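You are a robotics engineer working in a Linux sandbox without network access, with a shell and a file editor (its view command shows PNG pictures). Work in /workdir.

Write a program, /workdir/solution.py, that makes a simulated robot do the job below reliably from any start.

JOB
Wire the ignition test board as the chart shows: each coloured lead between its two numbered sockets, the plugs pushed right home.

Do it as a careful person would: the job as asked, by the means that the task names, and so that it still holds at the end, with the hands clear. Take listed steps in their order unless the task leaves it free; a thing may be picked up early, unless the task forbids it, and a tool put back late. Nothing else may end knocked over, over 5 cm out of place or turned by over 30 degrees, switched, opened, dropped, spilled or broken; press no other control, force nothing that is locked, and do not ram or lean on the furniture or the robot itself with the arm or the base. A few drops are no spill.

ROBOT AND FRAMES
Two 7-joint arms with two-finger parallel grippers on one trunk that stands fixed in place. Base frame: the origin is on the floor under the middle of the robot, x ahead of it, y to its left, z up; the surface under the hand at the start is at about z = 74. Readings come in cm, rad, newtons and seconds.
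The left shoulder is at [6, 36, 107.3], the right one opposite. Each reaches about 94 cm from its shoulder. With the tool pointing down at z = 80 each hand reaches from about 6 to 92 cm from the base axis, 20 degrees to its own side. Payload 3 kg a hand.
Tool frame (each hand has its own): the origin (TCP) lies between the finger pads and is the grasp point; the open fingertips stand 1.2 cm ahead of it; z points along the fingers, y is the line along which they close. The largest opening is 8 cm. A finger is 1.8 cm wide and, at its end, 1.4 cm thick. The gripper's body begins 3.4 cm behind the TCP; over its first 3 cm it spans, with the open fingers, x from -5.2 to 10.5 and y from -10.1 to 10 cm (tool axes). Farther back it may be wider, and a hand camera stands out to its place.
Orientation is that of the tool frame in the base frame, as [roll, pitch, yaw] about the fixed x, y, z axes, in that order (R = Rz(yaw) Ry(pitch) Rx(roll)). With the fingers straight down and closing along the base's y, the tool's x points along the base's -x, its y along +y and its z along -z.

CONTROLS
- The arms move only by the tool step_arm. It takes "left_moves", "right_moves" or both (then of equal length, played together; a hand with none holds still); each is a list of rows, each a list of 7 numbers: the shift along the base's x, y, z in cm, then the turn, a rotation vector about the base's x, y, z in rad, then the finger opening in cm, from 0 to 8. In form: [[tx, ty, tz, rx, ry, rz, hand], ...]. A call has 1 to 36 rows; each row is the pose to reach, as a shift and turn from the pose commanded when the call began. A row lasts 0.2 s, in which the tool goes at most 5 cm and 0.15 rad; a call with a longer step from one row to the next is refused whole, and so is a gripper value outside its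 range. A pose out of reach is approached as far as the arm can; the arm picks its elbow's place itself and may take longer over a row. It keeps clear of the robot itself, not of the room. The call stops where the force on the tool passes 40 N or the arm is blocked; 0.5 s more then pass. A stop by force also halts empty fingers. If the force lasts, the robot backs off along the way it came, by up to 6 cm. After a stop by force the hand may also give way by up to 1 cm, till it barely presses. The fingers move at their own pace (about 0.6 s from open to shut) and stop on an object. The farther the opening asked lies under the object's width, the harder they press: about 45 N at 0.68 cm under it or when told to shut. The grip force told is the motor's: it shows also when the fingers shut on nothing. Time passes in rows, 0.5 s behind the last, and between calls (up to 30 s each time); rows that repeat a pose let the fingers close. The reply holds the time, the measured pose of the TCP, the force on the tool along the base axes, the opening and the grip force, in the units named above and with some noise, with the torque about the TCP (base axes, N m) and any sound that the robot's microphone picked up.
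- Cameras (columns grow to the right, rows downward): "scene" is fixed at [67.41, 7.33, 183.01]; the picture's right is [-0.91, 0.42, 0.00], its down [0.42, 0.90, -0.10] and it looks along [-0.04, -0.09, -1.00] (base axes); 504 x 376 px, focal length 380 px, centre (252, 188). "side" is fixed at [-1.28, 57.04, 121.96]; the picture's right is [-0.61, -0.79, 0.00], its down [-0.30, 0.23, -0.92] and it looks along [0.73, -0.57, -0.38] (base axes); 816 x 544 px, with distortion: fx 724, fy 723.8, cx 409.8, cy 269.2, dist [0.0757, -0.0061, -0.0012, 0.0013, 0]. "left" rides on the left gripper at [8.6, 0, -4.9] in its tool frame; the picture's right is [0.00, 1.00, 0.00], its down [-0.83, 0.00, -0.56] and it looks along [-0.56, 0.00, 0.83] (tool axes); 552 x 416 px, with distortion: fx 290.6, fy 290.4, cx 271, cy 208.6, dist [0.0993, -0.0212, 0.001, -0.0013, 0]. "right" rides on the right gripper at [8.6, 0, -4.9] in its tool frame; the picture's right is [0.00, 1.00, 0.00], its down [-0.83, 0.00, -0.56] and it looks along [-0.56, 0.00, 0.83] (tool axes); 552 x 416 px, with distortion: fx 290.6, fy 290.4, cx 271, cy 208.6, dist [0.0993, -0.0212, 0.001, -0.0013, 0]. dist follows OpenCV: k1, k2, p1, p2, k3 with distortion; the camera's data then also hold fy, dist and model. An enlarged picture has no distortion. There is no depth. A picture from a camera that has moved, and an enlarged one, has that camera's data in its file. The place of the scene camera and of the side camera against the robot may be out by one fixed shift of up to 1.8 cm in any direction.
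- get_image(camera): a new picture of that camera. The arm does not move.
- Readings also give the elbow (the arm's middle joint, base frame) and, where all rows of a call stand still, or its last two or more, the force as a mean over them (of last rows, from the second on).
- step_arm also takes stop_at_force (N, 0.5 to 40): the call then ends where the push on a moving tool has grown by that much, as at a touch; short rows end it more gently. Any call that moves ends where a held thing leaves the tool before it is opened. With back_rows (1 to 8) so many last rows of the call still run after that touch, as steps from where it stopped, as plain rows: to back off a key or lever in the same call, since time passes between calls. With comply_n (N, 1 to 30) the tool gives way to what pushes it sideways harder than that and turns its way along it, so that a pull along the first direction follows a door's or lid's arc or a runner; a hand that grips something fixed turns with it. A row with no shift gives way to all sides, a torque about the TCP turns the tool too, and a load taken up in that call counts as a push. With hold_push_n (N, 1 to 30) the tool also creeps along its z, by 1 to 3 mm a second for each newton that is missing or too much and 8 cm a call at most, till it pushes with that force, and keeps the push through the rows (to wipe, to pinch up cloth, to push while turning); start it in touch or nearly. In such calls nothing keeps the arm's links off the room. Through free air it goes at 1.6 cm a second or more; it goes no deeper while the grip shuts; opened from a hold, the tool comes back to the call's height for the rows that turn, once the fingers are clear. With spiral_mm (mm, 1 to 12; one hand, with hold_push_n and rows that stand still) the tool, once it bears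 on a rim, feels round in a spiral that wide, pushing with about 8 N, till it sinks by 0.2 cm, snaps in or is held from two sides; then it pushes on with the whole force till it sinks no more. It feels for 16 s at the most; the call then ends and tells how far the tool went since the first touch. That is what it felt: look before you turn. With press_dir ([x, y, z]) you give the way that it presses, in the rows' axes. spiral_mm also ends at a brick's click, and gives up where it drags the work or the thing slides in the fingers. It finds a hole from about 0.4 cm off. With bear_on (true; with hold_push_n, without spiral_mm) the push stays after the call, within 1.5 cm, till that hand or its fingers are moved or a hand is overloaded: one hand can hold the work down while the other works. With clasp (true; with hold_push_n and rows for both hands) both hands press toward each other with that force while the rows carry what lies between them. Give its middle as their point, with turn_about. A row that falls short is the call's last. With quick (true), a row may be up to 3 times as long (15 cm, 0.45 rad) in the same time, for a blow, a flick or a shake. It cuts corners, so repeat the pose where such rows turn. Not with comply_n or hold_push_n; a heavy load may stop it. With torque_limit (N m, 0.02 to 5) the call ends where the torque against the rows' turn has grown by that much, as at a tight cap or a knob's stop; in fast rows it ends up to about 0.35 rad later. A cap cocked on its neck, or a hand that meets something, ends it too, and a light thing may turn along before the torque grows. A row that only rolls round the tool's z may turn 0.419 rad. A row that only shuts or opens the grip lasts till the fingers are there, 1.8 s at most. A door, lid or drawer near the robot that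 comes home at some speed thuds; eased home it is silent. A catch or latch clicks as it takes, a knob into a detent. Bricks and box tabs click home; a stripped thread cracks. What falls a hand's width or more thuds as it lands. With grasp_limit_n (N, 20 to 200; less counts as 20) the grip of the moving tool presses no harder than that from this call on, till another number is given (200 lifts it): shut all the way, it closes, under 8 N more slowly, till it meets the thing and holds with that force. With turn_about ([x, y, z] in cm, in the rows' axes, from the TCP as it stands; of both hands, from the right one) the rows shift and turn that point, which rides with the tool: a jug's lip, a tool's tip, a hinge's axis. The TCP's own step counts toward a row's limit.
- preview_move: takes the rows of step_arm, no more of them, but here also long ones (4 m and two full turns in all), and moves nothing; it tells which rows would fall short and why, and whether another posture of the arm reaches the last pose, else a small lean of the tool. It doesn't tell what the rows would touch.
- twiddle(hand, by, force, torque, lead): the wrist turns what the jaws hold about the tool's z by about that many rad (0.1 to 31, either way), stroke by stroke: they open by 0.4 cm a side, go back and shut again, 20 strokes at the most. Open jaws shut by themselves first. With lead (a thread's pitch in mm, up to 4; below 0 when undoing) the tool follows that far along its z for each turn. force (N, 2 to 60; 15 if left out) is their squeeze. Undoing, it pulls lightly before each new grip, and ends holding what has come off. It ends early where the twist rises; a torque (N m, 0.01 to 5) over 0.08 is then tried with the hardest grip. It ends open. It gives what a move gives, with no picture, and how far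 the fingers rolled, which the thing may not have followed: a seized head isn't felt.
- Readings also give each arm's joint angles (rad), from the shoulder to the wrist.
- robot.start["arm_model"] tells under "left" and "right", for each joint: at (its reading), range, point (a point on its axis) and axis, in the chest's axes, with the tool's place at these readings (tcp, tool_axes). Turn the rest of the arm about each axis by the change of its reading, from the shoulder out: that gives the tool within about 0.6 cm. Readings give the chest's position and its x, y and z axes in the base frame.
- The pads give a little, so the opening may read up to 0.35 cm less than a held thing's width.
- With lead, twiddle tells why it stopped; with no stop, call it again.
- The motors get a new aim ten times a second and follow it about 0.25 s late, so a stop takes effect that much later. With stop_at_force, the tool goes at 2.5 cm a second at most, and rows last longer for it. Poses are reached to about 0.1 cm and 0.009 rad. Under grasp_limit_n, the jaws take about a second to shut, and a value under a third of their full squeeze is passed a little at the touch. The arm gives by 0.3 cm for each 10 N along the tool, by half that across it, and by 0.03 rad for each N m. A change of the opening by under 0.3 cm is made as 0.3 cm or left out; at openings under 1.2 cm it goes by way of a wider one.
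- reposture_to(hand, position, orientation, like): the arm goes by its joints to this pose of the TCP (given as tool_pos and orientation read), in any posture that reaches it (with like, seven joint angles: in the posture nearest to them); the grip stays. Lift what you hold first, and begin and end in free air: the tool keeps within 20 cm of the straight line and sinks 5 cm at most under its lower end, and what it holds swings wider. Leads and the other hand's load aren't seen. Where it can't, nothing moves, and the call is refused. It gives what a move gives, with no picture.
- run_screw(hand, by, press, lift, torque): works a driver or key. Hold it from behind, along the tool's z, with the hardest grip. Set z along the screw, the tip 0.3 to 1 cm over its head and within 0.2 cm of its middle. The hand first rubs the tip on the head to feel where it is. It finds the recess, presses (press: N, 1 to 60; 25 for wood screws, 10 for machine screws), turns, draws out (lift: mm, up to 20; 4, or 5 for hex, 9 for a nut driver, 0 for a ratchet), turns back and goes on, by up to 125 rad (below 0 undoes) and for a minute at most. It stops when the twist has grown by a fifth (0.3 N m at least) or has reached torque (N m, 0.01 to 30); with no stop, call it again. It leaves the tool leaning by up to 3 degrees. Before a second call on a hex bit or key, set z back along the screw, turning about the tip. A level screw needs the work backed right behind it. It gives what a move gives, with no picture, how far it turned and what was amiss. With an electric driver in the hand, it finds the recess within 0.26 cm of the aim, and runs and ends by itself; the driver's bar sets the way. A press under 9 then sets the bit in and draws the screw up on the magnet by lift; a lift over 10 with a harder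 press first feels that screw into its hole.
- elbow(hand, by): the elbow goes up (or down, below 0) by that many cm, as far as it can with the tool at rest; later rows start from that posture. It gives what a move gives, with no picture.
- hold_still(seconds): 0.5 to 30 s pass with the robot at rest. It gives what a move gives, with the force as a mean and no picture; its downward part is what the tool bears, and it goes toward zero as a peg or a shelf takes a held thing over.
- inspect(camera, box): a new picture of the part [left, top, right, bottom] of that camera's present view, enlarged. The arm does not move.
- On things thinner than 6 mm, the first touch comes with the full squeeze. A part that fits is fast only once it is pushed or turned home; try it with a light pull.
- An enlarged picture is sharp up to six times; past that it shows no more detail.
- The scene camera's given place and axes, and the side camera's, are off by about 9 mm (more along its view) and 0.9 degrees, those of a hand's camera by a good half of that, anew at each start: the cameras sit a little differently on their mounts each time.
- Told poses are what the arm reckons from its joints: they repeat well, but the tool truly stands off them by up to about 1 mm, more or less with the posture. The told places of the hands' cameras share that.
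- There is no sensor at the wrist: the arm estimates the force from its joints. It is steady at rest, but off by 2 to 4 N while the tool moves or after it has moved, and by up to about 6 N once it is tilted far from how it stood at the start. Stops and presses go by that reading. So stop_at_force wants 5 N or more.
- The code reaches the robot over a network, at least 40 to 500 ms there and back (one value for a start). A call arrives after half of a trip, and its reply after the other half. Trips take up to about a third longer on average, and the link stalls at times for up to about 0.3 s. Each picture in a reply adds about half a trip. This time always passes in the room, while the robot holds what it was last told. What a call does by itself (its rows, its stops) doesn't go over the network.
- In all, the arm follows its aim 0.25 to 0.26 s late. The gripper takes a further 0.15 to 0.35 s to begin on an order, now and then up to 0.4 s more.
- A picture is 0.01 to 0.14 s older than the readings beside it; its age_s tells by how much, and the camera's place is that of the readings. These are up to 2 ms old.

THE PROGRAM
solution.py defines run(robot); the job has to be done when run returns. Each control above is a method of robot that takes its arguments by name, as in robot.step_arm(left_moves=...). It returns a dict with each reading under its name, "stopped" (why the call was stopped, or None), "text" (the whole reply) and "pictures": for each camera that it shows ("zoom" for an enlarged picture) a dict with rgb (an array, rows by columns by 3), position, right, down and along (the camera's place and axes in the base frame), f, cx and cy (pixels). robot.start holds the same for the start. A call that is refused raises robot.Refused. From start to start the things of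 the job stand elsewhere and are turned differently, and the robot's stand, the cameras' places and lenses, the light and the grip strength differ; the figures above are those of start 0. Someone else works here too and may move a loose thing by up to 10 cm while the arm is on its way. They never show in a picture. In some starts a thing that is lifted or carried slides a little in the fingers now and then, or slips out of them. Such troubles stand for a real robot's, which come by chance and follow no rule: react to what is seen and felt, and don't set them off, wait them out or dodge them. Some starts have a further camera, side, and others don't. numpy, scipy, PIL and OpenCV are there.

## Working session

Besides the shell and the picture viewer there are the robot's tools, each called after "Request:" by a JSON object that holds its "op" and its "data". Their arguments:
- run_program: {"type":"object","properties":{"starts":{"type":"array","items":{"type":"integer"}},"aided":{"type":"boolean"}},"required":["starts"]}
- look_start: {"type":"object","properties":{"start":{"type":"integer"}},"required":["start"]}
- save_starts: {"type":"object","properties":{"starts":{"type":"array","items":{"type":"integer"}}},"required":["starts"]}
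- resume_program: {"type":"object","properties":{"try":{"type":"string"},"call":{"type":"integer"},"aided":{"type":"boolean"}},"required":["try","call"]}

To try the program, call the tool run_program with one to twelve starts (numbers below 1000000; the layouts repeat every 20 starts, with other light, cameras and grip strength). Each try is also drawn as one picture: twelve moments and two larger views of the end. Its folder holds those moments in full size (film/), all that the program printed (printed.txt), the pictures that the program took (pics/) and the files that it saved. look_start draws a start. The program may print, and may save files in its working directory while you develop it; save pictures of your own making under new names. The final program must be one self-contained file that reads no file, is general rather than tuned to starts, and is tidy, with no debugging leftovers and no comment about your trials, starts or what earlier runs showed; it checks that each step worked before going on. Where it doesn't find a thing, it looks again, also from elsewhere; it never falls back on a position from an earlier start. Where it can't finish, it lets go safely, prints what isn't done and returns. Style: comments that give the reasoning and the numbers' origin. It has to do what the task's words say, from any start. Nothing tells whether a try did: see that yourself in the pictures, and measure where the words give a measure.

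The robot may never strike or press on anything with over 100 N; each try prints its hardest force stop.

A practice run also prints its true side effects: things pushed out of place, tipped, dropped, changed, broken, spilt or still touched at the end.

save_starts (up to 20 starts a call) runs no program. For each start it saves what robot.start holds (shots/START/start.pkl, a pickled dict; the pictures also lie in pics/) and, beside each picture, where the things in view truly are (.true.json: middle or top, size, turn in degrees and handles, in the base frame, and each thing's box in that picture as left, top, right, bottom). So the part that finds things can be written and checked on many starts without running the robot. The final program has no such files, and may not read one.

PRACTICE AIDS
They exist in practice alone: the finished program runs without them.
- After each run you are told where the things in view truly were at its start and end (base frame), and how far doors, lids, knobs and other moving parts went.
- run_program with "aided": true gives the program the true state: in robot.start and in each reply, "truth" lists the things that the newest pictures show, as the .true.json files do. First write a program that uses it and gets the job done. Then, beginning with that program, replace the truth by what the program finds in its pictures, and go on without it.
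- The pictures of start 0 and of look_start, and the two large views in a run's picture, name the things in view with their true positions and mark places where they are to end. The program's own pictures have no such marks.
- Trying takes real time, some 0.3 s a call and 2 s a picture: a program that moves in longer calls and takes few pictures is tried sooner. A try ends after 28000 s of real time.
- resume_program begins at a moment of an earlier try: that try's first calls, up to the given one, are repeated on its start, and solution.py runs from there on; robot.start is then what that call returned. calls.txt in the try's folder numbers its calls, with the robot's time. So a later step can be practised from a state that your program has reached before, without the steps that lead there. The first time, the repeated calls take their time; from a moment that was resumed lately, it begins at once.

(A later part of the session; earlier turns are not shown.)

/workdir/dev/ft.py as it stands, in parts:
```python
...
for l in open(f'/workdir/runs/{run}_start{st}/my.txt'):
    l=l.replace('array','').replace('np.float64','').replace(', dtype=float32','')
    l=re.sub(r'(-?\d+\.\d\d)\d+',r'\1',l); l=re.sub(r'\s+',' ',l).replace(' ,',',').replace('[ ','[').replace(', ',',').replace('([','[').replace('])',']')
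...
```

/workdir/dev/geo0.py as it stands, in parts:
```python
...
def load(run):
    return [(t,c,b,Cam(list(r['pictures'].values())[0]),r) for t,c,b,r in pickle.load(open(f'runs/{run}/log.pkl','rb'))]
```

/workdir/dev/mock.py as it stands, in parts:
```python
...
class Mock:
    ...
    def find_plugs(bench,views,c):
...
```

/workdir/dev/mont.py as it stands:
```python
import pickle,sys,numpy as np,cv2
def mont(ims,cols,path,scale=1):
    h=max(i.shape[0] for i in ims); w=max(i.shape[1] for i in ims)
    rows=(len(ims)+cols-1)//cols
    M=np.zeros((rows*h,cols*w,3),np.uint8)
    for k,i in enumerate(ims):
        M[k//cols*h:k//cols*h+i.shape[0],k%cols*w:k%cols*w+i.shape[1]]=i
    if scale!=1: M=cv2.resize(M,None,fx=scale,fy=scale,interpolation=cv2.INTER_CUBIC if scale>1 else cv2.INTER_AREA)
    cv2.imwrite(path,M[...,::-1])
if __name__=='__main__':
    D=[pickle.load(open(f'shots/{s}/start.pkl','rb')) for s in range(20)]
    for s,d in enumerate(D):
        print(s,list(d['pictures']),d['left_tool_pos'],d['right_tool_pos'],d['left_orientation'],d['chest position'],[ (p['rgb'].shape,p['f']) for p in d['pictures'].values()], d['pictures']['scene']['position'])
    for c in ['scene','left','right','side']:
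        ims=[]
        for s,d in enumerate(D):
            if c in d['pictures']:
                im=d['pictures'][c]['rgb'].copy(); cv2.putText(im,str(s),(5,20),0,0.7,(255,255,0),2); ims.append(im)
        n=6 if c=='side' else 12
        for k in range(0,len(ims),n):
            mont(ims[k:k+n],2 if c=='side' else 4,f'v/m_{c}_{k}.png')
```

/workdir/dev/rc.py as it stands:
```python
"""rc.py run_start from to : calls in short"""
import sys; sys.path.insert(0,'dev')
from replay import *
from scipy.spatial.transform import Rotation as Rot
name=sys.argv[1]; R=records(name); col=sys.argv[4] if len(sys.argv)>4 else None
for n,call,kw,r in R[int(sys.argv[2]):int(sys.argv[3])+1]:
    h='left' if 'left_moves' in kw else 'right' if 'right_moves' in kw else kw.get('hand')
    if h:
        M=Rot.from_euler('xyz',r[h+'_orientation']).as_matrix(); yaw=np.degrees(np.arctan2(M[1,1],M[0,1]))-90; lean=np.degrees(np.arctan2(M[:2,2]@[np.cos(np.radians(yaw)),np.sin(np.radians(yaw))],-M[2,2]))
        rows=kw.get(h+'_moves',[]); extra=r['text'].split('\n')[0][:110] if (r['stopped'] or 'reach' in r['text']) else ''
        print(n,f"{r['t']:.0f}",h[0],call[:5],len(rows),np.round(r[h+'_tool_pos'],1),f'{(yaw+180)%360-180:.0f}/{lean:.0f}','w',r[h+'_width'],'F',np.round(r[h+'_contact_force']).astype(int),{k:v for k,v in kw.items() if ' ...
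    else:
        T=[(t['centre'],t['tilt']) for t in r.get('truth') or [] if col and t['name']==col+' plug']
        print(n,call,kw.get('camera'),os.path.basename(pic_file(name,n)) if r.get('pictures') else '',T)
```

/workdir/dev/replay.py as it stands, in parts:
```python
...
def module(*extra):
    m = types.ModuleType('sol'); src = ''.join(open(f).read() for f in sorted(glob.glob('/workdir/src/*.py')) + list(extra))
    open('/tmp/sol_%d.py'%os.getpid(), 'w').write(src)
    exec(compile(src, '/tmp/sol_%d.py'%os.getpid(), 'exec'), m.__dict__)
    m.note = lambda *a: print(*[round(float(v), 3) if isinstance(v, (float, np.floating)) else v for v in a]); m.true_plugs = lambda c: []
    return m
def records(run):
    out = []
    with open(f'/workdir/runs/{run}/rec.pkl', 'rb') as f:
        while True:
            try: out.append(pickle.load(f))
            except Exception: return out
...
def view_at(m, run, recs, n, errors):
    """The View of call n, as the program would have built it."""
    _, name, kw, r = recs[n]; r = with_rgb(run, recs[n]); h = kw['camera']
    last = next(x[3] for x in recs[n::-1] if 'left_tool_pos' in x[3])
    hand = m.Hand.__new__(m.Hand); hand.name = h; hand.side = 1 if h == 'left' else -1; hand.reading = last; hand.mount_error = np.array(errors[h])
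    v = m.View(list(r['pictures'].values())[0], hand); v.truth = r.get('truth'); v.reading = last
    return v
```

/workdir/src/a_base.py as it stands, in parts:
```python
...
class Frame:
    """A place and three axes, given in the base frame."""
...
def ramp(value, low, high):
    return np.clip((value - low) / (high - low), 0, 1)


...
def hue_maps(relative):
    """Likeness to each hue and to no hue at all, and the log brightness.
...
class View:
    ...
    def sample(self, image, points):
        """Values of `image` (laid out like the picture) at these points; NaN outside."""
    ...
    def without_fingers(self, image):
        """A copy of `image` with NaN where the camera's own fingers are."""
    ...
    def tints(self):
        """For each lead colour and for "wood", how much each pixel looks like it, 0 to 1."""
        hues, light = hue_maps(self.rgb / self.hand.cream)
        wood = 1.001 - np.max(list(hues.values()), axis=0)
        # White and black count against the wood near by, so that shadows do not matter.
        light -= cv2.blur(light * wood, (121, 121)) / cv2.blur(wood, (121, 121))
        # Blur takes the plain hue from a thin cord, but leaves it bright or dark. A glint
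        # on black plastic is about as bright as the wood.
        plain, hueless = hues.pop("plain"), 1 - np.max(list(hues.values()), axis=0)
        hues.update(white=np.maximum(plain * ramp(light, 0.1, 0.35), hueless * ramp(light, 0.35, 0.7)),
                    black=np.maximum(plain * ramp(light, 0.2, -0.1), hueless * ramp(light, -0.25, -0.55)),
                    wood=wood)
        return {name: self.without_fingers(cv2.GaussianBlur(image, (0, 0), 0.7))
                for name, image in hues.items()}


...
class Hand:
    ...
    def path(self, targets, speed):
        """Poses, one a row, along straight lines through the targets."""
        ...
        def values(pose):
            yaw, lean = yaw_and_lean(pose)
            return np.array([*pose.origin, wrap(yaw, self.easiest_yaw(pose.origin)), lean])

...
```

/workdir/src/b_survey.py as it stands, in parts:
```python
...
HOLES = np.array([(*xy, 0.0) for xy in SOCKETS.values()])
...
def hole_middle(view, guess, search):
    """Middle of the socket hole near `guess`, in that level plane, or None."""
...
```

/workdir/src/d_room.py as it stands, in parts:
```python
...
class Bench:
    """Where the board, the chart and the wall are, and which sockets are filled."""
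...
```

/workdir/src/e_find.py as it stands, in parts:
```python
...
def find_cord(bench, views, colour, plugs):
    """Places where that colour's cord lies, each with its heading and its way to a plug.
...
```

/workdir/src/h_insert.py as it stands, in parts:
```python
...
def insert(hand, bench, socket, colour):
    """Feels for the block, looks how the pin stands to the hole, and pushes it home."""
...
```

```bash
cd /workdir && python3 - <<'EOF'
import sys,re,glob
rows={}
for f in glob.glob('runs/01[13]_start*/my.txt'):
    col=None
    for l in open(f):
        m=re.match(r'\[(\d+) \d+s\] plugs (\w+)',l)
        if m: col=m[2]
        m=re.match(r'\[(\d+) \d+s\] body (\{.*\}) (\S+)',l)
        if m:
            d=eval(m[2]); rows.setdefault(col,[]).append((round(d.get(col,0),2) if col not in('white','black') else round(float(m[3]),1), max([v for k,v in d.items() if k not in(col,'plain')]+[0]),f[5:-7],m[1]))
for c,v in rows.items():
    v.sort(); print(c,len(v),v[:4],'...',v[-3:] if c in('white','black') else '', 'maxother',sorted(v,key=lambda x:-x[1])[:2])
EOF
```

```text
red 69 [(0.86, 0, '013_start0', '607'), (1.0, 0, '013_start0', '105'), (1.0, 0, '013_start0', '572'), (1.0, 0, '013_start0', '71')] ...  maxother [(0.86, 0, '013_start0', '607'), (1.0, 0, '013_start0', '105')]
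blue 43 [(0, 0, '013_start0', '780'), (0.81, 0, '013_start0', '816'), (1.0, 0, '013_start0', '139'), (1.0, 0, '013_start0', '173')] ...  maxother [(1.0, 0.2, '013_start1', '175'), (1.0, 0.07, '013_start6', '174')]
white 73 [(-1.2, 0, '013_start12', '1011'), (-1.2, 0, '013_start15', '902'), (-1.1, 0, '013_start15', '1046'), (-1.1, 0, '013_start15', '391')] ... [(-0.1, 0, '013_start4', '355'), (-0.0, 0, '013_start13', '256'), (0.0, 0, '013_start4', '249')] maxother [(-1.0, 1.0, '013_start13', '427'), (-1.2, 0, '013_start12', '1011')]
yellow 30 [(1.0, 0, '013_start0', '295'), (1.0, 0, '013_start0', '331'), (1.0, 0, '013_start1', '302'), (1.0, 0, '013_start1', '337')] ...  maxother [(1.0, 0, '013_start0', '295'), (1.0, 0, '013_start0', '331')]
green 46 [(1.0, 0, '013_start0', '365'), (1.0, 0, '013_start0', '399'), (1.0, 0, '013_start1', '372'), (1.0, 0, '013_start1', '428')] ...  maxother [(1.0, 0, '013_start0', '365'), (1.0, 0, '013_start0', '399')]
black 170 [(-2.2, 0, '013_start5', '501'), (-2.1, 0, '013_start15', '1370'), (-2.1, 0, '013_start6', '1086'), (-2.1, 0, '013_start6', '894')] ... [(-1.6, 0, '013_start12', '864'), (-1.6, 0, '013_start5', '464'), (-1.6, 0, '013_start6', '559')] maxother [(-2.2, 0, '013_start5', '501'), (-2.1, 0, '013_start15', '1370')]
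```

```bash
cd /workdir && cat > dev/tint.py <<'EOF'
"""tint.py run_start colour calls... : picture and tint map side by side"""
import sys; sys.path.insert(0,'dev')
from replay import *
from mont import mont
m=module(); name,col=sys.argv[1:3]; R=records(name); o,ax,err,cream,co,cax=pickle.load(open(f'runs/{name}/cal.pkl','rb'))
ims=[]
for n in map(int,sys.argv[3:]):
    v=view_at(m,name,R,n,err); v.hand.cream=cream[v.hand.name]
    ims+= [v.rgb.astype(np.uint8), np.repeat((np.nan_to_num(v.tints[col])*255).astype(np.uint8)[...,None],3,2)]
mont(ims,2,'v/a.png')
EOF
python3 dev/rc.py 013_start0 434 436;python3 dev/rc.py 013_start0 470 472; python3 dev/tint.py 013_start0 black 436 472; grep -h "held thing left" -c runs/013_start*/calls.txt; python3 - <<'EOF'
import sys,re,glob; sys.path.insert(0,'dev')
from replay import *
for d in sorted(glob.glob('runs/0*_start*')):
    if not os.path.exists(d+'/rec.pkl'): continue
    R=records(d[5:]); ev=[]
    for n,c,kw,r in R:
        if 'held thing left' in (r.get('stopped') or ''):
            h='left' if 'left_moves' in kw else 'right'; ev.append((n,h[0],round(r['t']),int(r[h+'_tool_pos'][2]-74),R[n-1][3].get(h+'_width')))
    if ev: print(d,ev[:8])
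EOF
```

```text
434 get_image right 486_right.png []
435 856 r step_ 3 [ 67.6 -29.8  92. ] 90/-28 w 8.01 F [-2  0 -1]  
436 get_image right 488_right.png []
470 get_image right 524_right.png []
471 923 r step_ 3 [ 67.5 -29.7  92. ] 90/-28 w 8.01 F [ 0 -1 -4]  
472 get_image right 526_right.png []
0
0
0
0
0
0
0
0
0
0
0
0
runs/013_start11 [(327, 'r', 658, 22, 1.06), (574, 'r', 1172, 3, 1.09), (1496, 'r', 2944, 9, 1.08), (1509, 'r', 2967, 8, 1.06)]
runs/013_start13 [(930, 'l', 1811, 43, 1.04)]
runs/013_start7 [(1028, 'r', 2073, 3, 1.1)]
```

View /workdir/v/a.png

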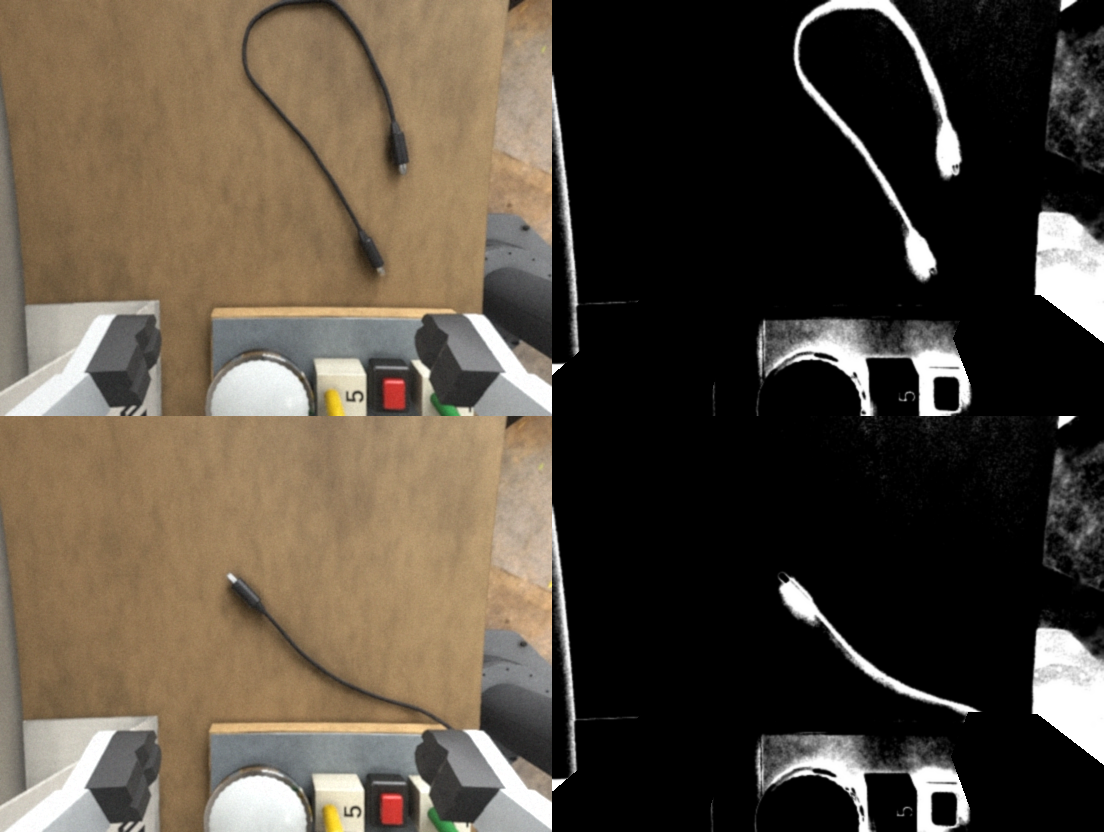

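```bash
cd /workdir && cat > dev/blk.py <<'EOF'
import sys,re; sys.path.insert(0,'dev')
from replay import *
from mont import mont
m=module(); m.note=lambda *a: LOG.append(a)
def variants(v):
    rel=v.rgb/v.hand.cream; hues,light=m.hue_maps(rel); wood=1.001-np.max(list(hues.values()),axis=0)
    near=lambda im: cv2.blur(im*wood,(121,121))/cv2.blur(wood,(121,121))
    light=light-near(light); plain=hues.pop('plain'); hueless=1-np.max(list(hues.values()),axis=0)
    warm=(rel[...,0]-0.887*rel[...,2]).astype(np.float32); warm/=np.maximum(near(warm),0.02)
    out={}
    out['old']=np.maximum(plain*m.ramp(light,.2,-.1),hueless*m.ramp(light,-.25,-.55))
    out['w65']=hueless*m.ramp(warm,.65,.25)*m.ramp(light,.2,-.1)
    out['w55']=hueless*m.ramp(warm,.55,.25)*m.ramp(light,.2,-.1)
    out['w70']=hueless*m.ramp(warm,.7,.3)*m.ramp(light,.2,-.1)
    return {k:v.without_fingers(cv2.GaussianBlur(x.astype(np.float32),(0,0),.7)) for k,x in out.items()}
for d in sorted(glob.glob('runs/01[13]_start*')):
    name=d[5:]
    if not os.path.exists(d+'/cal.pkl'): continue
    o,ax,err,cream,co,cax=pickle.load(open(d+'/cal.pkl','rb')); R=records(name); bench=m.Bench(m.Frame(o,ax),m.Frame(co,cax))
    ns=[int(x) for x in re.findall(r'\[(\d+) \d+s\] plugs black',open(d+'/my.txt').read())]
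    ns=[n for n in ns if R[n][2].get('camera')=='right'][:1]+([n for n in ns if R[n][2].get('camera')=='right'][2:4] if name.startswith('013') else [])
    for n in ns:
        calls=[k for k in range(n-3,n+1) if R[k][1]=='get_image']
        views=[view_at(m,name,R,k,err) for k in calls]
        for v in views: v.hand.cream=cream[v.hand.name]
        V=[variants(v) for v in views]; s=f'{name:13s}{n:5d}'
        for k in V[0]:
            for v,x in zip(views,V): v.__dict__['tints']={'black':x[k]}
            LOG=[]; f=m.find_plugs(bench,views,'black'); 
            s+=f' |{k} '+' '.join(f'{p.match:.2f}' for p in f).ljust(10)+f'({max([x for x in LOG[0][3] if x<.63]+[0]):.2f})'
        print(s,flush=True)
EOF
time python3 dev/blk.py
```

```text
011_start104    41 |old 0.73 0.71 (0.57) |w65 0.78 0.77 (0.55) |w55 0.79 0.78 (0.00) |w70 0.77 0.77 (0.56)
011_start110    36 |old 0.86 0.86 (0.57) |w65 0.93 0.90 (0.56) |w55 0.95 0.91 (0.00) |w70 0.92 0.90 (0.58)
013_start0     410 |old 0.87 0.76 (0.55) |w65 0.95 0.78 (0.60) |w55 0.97 0.79 (0.60) |w70 0.93 0.77 (0.60)
013_start0     424 |old 0.87 0.71 (0.60) |w65 0.94 0.94 (0.60) |w55 0.96 0.95 (0.60) |w70 0.93 0.75 (0.60)
013_start0     436 |old 0.64      (0.61) |w65 0.83 0.82 (0.56) |w55 0.91 0.88 (0.54) |w70 0.79 0.78 (0.56)
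013_start1     474 |old 0.76 0.75 (0.56) |w65 0.78 0.77 (0.00) |w55 0.78 0.77 (0.00) |w70 0.77 0.77 (0.59)
013_start1     538 |old 0.70      (0.54) |w65 0.87      (0.49) |w55 0.93      (0.55) |w70 0.84      (0.57)
013_start1     565 |old 0.69      (0.51) |w65 0.85      (0.49) |w55 0.90      (0.56) |w70 0.82      (0.49)
013_start11    480 |old 0.91 0.75 0.63(0.60) |w65 0.95 0.77 (0.62) |w55 0.95 0.77 (0.62) |w70 0.96 0.77 (0.62)
013_start11    530 |old 0.71      (0.55) |w65 0.89      (0.00) |w55 0.93      (0.00) |w70 0.85      (0.00)
013_start11    551 |old 0.70      (0.54) |w65 0.79      (0.00) |w55 0.82      (0.58) |w70 0.76      (0.00)
013_start12    641 |old 0.97 0.78 (0.59) |w65 0.98 0.78 (0.60) |w55 0.99 0.79 (0.61) |w70 0.98 0.78 (0.60)
013_start12    704 |old 0.87      (0.60) |w65 0.95      (0.58) |w55 0.97      (0.59) |w70 0.93      (0.52)
013_start12    731 |old 0.90      (0.52) |w65 0.96      (0.57) |w55 0.97      (0.58) |w70 0.95      (0.00)
013_start13    637 |old 0.89 0.82 (0.60) |w65 0.96 0.94 (0.60) |w55 0.97 0.97 (0.60) |w70 0.95 0.92 (0.60)
013_start13    659 |old 0.86      (0.59) |w65 0.95 0.83 (0.54) |w55 0.95 0.91 (0.00) |w70 0.94 0.78 (0.00)
013_start13    671 |old 0.86 0.75 (0.58) |w65 0.93 0.89 (0.00) |w55 0.95 0.93 (0.00) |w70 0.91 0.85 (0.55)
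013_start15    568 |old 0.74 0.73 (0.60) |w65 0.78 0.78 (0.60) |w55 0.79 0.79 (0.60) |w70 0.77 0.77 (0.57)
013_start15    616 |old 0.72      (0.56) |w65 0.77      (0.57) |w55 0.77      (0.57) |w70 0.76      (0.56)
013_start15    639 |old 0.88      (0.61) |w65 0.95      (0.58) |w55 0.96      (0.58) |w70 0.94      (0.61)
013_start3     450 |old 0.81 0.70 (0.53) |w65 0.93 0.76 (0.55) |w55 0.95 0.76 (0.56) |w70 0.90 0.74 (0.55)
013_start3     490 |old           (0.61) |w65 0.84      (0.48) |w55 0.90      (0.48) |w70 0.80      (0.49)
013_start3     513 |old 0.65      (0.60) |w65 0.89      (0.00) |w55 0.95      (0.00) |w70 0.84      (0.00)
013_start4     701 |old 0.74 0.69 (0.55) |w65 0.92 0.74 (0.56) |w55 0.93 0.74 (0.56) |w70 0.92 0.73 (0.57)
013_start4     761 |old 0.65 0.64 (0.59) |w65 0.85 0.83 0.64(0.52) |w55 0.89 0.87 0.64(0.52) |w70 0.84 0.79 0.64(0.52)
013_start4     771 |old 0.72 0.63 (0.60) |w65 0.89 0.86 0.63(0.61) |w55 0.90 0.89 0.63(0.61) |w70 0.87 0.85 0.64(0.61)
013_start5     426 |old 0.82 0.74 (0.61) |w65 0.96 0.79 (0.60) |w55 0.98 0.79 (0.61) |w70 0.94 0.78 (0.60)
013_start5     475 |old 0.79      (0.58) |w65 0.94      (0.00) |w55 0.97      (0.00) |w70 0.90      (0.54)
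013_start6     420 |old 0.77 0.76 (0.60) |w65 0.77 0.77 (0.59) |w55 0.78 0.77 (0.61) |w70 0.77 0.76 (0.58)
013_start6     487 |old 0.81      (0.00) |w65 0.93      (0.00) |w55 0.95      (0.00) |w70 0.91      (0.00)
013_start6     515 |old 0.80      (0.49) |w65 0.90      (0.55) |w55 0.92      (0.51) |w70 0.88      (0.52)
013_start7     532 |old 0.89 0.87 (0.58) |w65 0.96 0.96 (0.58) |w55 0.98 0.97 (0.00) |w70 0.95 0.95 (0.58)
013_start7     573 |old           (0.50) |w65           (0.00) |w55           (0.00) |w70           (0.52)
013_start7     594 |old 0.79      (0.53) |w65 0.95      (0.00) |w55 0.97      (0.00) |w70 0.92      (0.56)
013_start9     663 |old 0.84 0.73 (0.58) |w65 0.96 0.77 0.65(0.60) |w55 0.98 0.78 (0.49) |w70 0.95 0.76 0.65(0.57)
013_start9     671 |old 0.73 0.71 (0.62) |w65 0.77 0.76 (0.61) |w55 0.78 0.78 (0.59) |w70 0.76 0.75 (0.61)
013_start9     675 |old 0.72 0.71 0.64(0.60) |w65 0.78 0.77 (0.42) |w55 0.79 0.78 (0.59) |w70 0.78 0.76 (0.58)
real	1m10.207s
user	1m9.526s
sys	0m0.836s
```

```bash
cd /workdir && cat > dev/blk2.py <<'EOF'
exec(open('dev/blk.py').read().split("for d in sorted")[0])
for d in sorted(glob.glob('runs/01[13]_start*')):
    name=d[5:]
    if not os.path.exists(d+'/cal.pkl'): continue
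    o,ax,err,cream,co,cax=pickle.load(open(d+'/cal.pkl','rb')); R=records(name); bench=m.Bench(m.Frame(o,ax),m.Frame(co,cax))
    ns=[int(x) for x in re.findall(r'\[(\d+) \d+s\] plugs black',open(d+'/my.txt').read())]
    ns=[n for n in ns if R[n][2].get('camera')=='right'][:1]
    for n in ns:
        calls=[k for k in range(n-3,n+1) if R[k][1]=='get_image']
        views=[view_at(m,name,R,k,err) for k in calls]
        for v in views: v.hand.cream=cream[v.hand.name]
        V=[variants(v) for v in views]; s=f'{name:13s}{n:5d}'
        for k in V[0]:
            for v,x in zip(views,V): v.__dict__['tints']={'black':x[k]}
            LOG=[]; f=m.find_plugs(bench,views,'black')[:2]; c=m.find_cord(bench,views,'black',f)
            s+=f' |{k} {len(c):4d} {max([x[2] for x in c]+[0]):5.1f}'
        print(s,[ (round(bench.wall-p.centre[0],1), round(p.centre[1]-o[1],1)) for p in f], [(round(bench.wall-x[0][0],1),round(x[0][1]-o[1],1)) for x in sorted(c,key=lambda x:-x[2])[:1]],flush=True)
EOF
time python3 dev/blk2.py | sed 's/np.float64//g'
```

```text
011_start104    41 |old  176  17.8 |w65  156  17.9 |w55  143  17.9 |w70  168  17.8 [((7.1), (-26.9)), ((12.1), (-28.1))] [((5.4), (-46.6))]
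011_start110    36 |old  149  16.5 |w65  127  16.7 |w55  116  16.6 |w70  138  16.7 [((6.6), (-27.9)), ((11.7), (-29.3))] [((5.2), (-47.4))]
013_start0     410 |old  122  14.2 |w65  116  14.0 |w55  108  13.8 |w70  119  14.1 [((8.1), (-26.8)), ((3.2), (-26.1))] [((5.2), (-43.6))]
013_start1     474 |old  168  17.8 |w65  146  17.9 |w55  120  17.6 |w70  156  17.7 [((8.2), (-24.6)), ((13.3), (-23.6))] [((14.6), (-42.9))]
013_start11    480 |old  134  18.0 |w65  128  17.6 |w55  118  17.9 |w70  146  17.6 [((6.3), (-30.3)), ((7.9), (-26.9))] [((22.8), (-39.1))]
013_start12    641 |old  174  17.8 |w65  159  17.9 |w55  149  17.9 |w70  164  17.9 [((6.3), (-25.4)), ((11.7), (-25.6))] [((9.2), (-44.9))]
013_start13    637 |old  127  14.6 |w65  124  14.8 |w55  121  14.6 |w70  131  14.6 [((9.1), (-28.2)), ((4.0), (-27.2))] [((5.6), (-45.4))]
013_start15    568 |old  162  16.2 |w65  154  15.8 |w55  155  15.9 |w70  165  16.3 [((5.1), (-24.3)), ((10.3), (-25.6))] [((5.4), (-43.9))]
013_start3     450 |old  119  13.1 |w65  122  13.1 |w55  113  13.1 |w70  123  13.1 [((11.3), (-29.2)), ((6.6), (-26.9))] [((5.0), (-43.9))]
013_start4     701 |old  158  17.8 |w65  153  17.9 |w55  144  17.9 |w70  177  17.8 [((6.7), (-26.9)), ((11.6), (-28.0))] [((5.0), (-46.3))]
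013_start5     426 |old  168  16.6 |w65  158  16.8 |w55  151  16.8 |w70  161  16.6 [((3.8), (-26.9)), ((9.0), (-27.7))] [((5.4), (-46.5))]
013_start6     420 |old  169  17.9 |w65  153  17.8 |w55  136  17.8 |w70  169  17.9 [((8.5), (-27.4)), ((13.7), (-27.0))] [((12.8), (-46.6))]
013_start7     532 |old  178  17.9 |w65  168  17.9 |w55  160  17.8 |w70  177  17.9 [((12.9), (-28.3)), ((7.7), (-28.5))] [((11.4), (-47.8))]
013_start9     663 |old  124  15.4 |w65  119  15.6 |w55  113  15.6 |w70  127  15.6 [((3.1), (-25.5)), ((8.1), (-25.9))] [((4.2), (-43.9))]
real	0m43.013s
user	0m42.336s
sys	0m0.876s
```

```bash
cd /workdir && python3 - <<'EOF'
import re
s=open('src/a_base.py').read()
old=s[s.index("        hues, light = hue_maps(self.rgb / self.hand.cream)\n"):s.index("        return {name: self.without_fingers(")]
new='''        relative = (self.rgb / self.hand.cream).astype(np.float32)
        hues, light = hue_maps(relative)
        wood = 1.001 - np.max(list(hues.values()), axis=0)

        def of_wood(image):     # white and black count against the wood near by
            return cv2.blur(image * wood, (121, 121)) / cv2.blur(wood, (121, 121))

        light -= of_wood(light)
        # Blur takes the plain hue from a thin white cord, but leaves it bright. Shaded wood
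        # is as dark as a glint on black plastic, but keeps half of its red over its blue.
        warmth = relative[..., 0] - 0.887 * relative[..., 2]
        warmth /= np.maximum(of_wood(warmth), 0.02)
        plain, hueless = hues.pop("plain"), 1 - np.max(list(hues.values()), axis=0)
        hues.update(white=np.maximum(plain * ramp(light, 0.1, 0.35), hueless * ramp(light, 0.35, 0.7)),
                    black=hueless * ramp(warmth, 0.57, 0.25) * ramp(light, 0.2, -0.1), wood=wood)
'''
open('src/a_base.py','w').write(s.replace(old,new))
EOF
cat dev/emp.py; python3 dev/emp.py 013 2>&1 | cut -c1-200 | head -20; for s in 5 11; do grep -h "empty" runs/013_start$s/my.txt; done
```

```text
"""empty-socket reports against the truth; board drift"""
import sys,re; sys.path.insert(0,'dev')
from replay import *
m=module(); S={'red':(1,8),'blue':(2,9),'white':(3,6),'yellow':(5,7),'green':(10,12),'black':(4,11)}
for d in sorted(glob.glob(f'runs/{sys.argv[1]}_start*'),key=lambda s:int(s.split('start')[1])):
    name=d[5:]; o,ax,*_=pickle.load(open(d+'/cal.pkl','rb')); R=records(name); H=m.HOLES@ax.T+o; out=[]
    for l in open(d+'/my.txt'):
        mm=re.match(r'\[(\d+) \d+s\] empty (.*)',l)
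        if mm:
            n=int(mm[1]); rep=eval(mm[2]); k=[r[0] for r in R[:n+1] if r[3].get('pictures')][-1]; T=R[k][3]['truth']
            P=np.array([t['centre'] for t in T if t['name'].endswith('plug')])
            full={s+1 for s in range(12) if len(P) and np.linalg.norm(P-H[s]-(0,0,1.2),axis=1).min()<.6}
            if rep&full: out.append(f'FP{rep&full}@{n}')
    drift=[]; last=0
    for n,call,kw,r in R:
        T=r.get('truth') if r.get('pictures') else None
        if not T: continue
        dd=[np.linalg.norm((H-t['centre'])[:,:2],axis=1)[np.array(S[t['name'].split()[0]])-1].min() for t in T if t['name'].endswith('plug') and abs(t['centre'][2]-79.2)<.15 and t['tilt']<8]
        if dd and abs(np.median(dd)-last)>.4: last=np.median(dd); drift.append(f'{last:.1f}@{n}')
    print(name[9:],out,'drift',drift[:8])
print({t['name'] for t in R[0][3]['truth']})
0 ['FP{2}@688', 'FP{1}@834'] drift []
1 ['FP{9}@765', 'FP{8}@1066'] drift []
3 [] drift []
4 [] drift ['9.1@516', '8.6@546', '9.1@549']
5 [] drift []
6 [] drift []
7 ['FP{1, 3}@1244'] drift ['11.9@1370']
9 ['FP{1}@706'] drift []
11 ['FP{9}@714', 'FP{8}@1059'] drift []
12 [] drift ['2.1@793']
13 [] drift ['7.4@805', '6.9@933']
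15 ['FP{8}@1469'] drift []
{'black lead', 'green plug', 'white plug', 'yellow plug', 'red lead', 'blue lead', 'blue plug', 'yellow lead', 'green lead', 'red plug', 'white lead'}
[515 1012s] empty set()
[520 1021s] empty set()
[709 1443s] empty {4}
[714 1451s] empty {9, 4}
[1054 2120s] empty {4}
[1059 2129s] empty {8, 4}
[1603 3153s] empty {8, 4}
[1608 3162s] empty {8, 4}
```

```bash
cd /workdir && cat > dev/emp2.py <<'EOF'
import sys,re; sys.path.insert(0,'dev')
from replay import *
from mont import mont
m=module(); S={'red':(1,8),'blue':(2,9),'white':(3,6),'yellow':(5,7),'green':(10,12),'black':(4,11)}
rows=[]; ims=[]
for d in sorted(glob.glob(f'runs/013_start*'),key=lambda s:int(s.split('start')[1])):
    name=d[5:]; o,ax,err,cream,*_=pickle.load(open(d+'/cal.pkl','rb')); R=records(name); H=m.HOLES@ax.T+o
    ns=[int(x) for x in re.findall(r'\[(\d+) \d+s\] empty',open(d+'/my.txt').read())][:2]
    if name[9:] in('4',): continue
    calls=[k for n in ns for k in range(n-5,n) if R[k][1]=='inspect']
    views=[view_at(m,name,R,k,err) for k in calls]
    if not views: continue
    P=np.array([t['centre'] for v in views for t in v.truth if t['name'].endswith('plug')]); line=name[9:]+': '
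    for s in range(12):
        full=np.linalg.norm(P-H[s]-(0,0,1.2),axis=1).min()<.6; res=[]
        for v in views:
            mid=m.hole_middle(v,H[s],.4)
            if mid is not None:
                rel=v.sample(v.rgb,mid+0.12*m.AROUND).mean(0)/cream[v.hand.name]; hu,li=m.hue_maps(rel)
                ring=v.sample(v.rgb,mid+0.6*m.AROUND).mean(1).min()/cream[v.hand.name].mean()
                res.append(f'{np.linalg.norm(mid-H[s]):.2f}/{max(hu[c] for c in m.HUES):.1f}/{li:.1f}/{ring:.1f}')
        if res or (not full and s+1 not in(4,11)): line+=f' [{s+1}{"F" if full else ""} '+' '.join(res)+']'
    print(line)
    if name[9:] in('0','11'): ims+=[v.rgb.astype(np.uint8) for v in views]
mont([cv2.resize(i,(420,316)) for i in ims],4,'v/a.png')
EOF
python3 dev/emp2.py
```

```text
0:  [1 0.18/0.0/-1.9/0.5] [2 0.10/0.0/-1.9/0.6 0.09/0.0/-2.2/0.5]
1:  [4 0.06/0.0/-1.5/0.9 0.07/0.0/-1.8/0.9 0.04/0.0/-1.9/0.9 0.06/0.0/-1.9/0.9] [9F 0.19/0.0/-1.6/0.2]
3:  [4 0.10/0.0/-1.6/0.9 0.08/0.0/-1.8/0.9 0.04/0.0/-1.8/0.8 0.08/0.0/-1.7/0.8]
5: 
6:  [4 0.13/0.0/-1.6/1.0 0.11/0.0/-1.7/0.9 0.04/0.0/-1.9/0.9 0.10/0.0/-1.5/0.9]
7:  [3 0.05/0.0/-1.7/0.8 0.07/0.0/-1.9/0.8 0.09/0.0/-2.0/0.9] [4 0.08/0.0/-1.9/0.8 0.10/0.0/-1.8/0.8] [6 0.04/0.0/-1.7/0.8] [8 0.06/0.0/-1.5/0.9 0.09/0.0/-1.8/0.7 0.10/0.0/-1.5/0.5]
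9:  [1F 0.33/1.0/-1.5/0.3] [4 0.05/0.0/-1.0/1.0 0.11/0.0/-1.8/0.9 0.10/0.0/-1.6/1.0] [5 0.09/0.0/-1.7/0.9 0.10/0.0/-1.3/1.0] [7 0.04/0.0/-1.6/0.9 0.04/0.0/-1.6/0.4 0.13/0.0/-1.5/0.9] [10 0.05/0.0/-1.7/0.9 0.10/0.0/-1.4/0.9 0.09/0.0/-1.5/1.0] [11 0.05/0.0/-1.4/1.2 0.09/0.0/-1.4/0.9 0.09/0.0/-1.8/1.0] [12 0.08/0.0/-1.5/1.0 0.10/0.0/-1.5/1.1]
11:  [4 0.07/0.0/-1.8/0.8 0.08/1.0/-0.9/0.4 0.10/0.0/-1.8/0.7] [9F 0.19/1.0/-1.2/0.4]
12:  [1 ] [2 ] [3 ] [5 ] [6 ] [7 ] [8 ] [9 ] [10 ] [12 ]
13:  [1 ] [2 ] [3 ] [5 ] [6 ] [7 ] [8 ] [9 ] [10 ] [12 ]
15:  [3 0.05/0.0/-1.5/0.9 0.03/0.0/-1.5/1.0] [4 0.06/0.0/-1.7/1.0 0.03/0.0/-1.0/1.0 0.05/0.0/-1.8/1.0 0.09/0.0/-1.7/0.9] [9 0.08/0.0/-1.2/0.6 0.04/0.0/-1.4/1.2 0.04/0.0/-1.4/1.1 0.09/0.0/-1.7/1.0]
```

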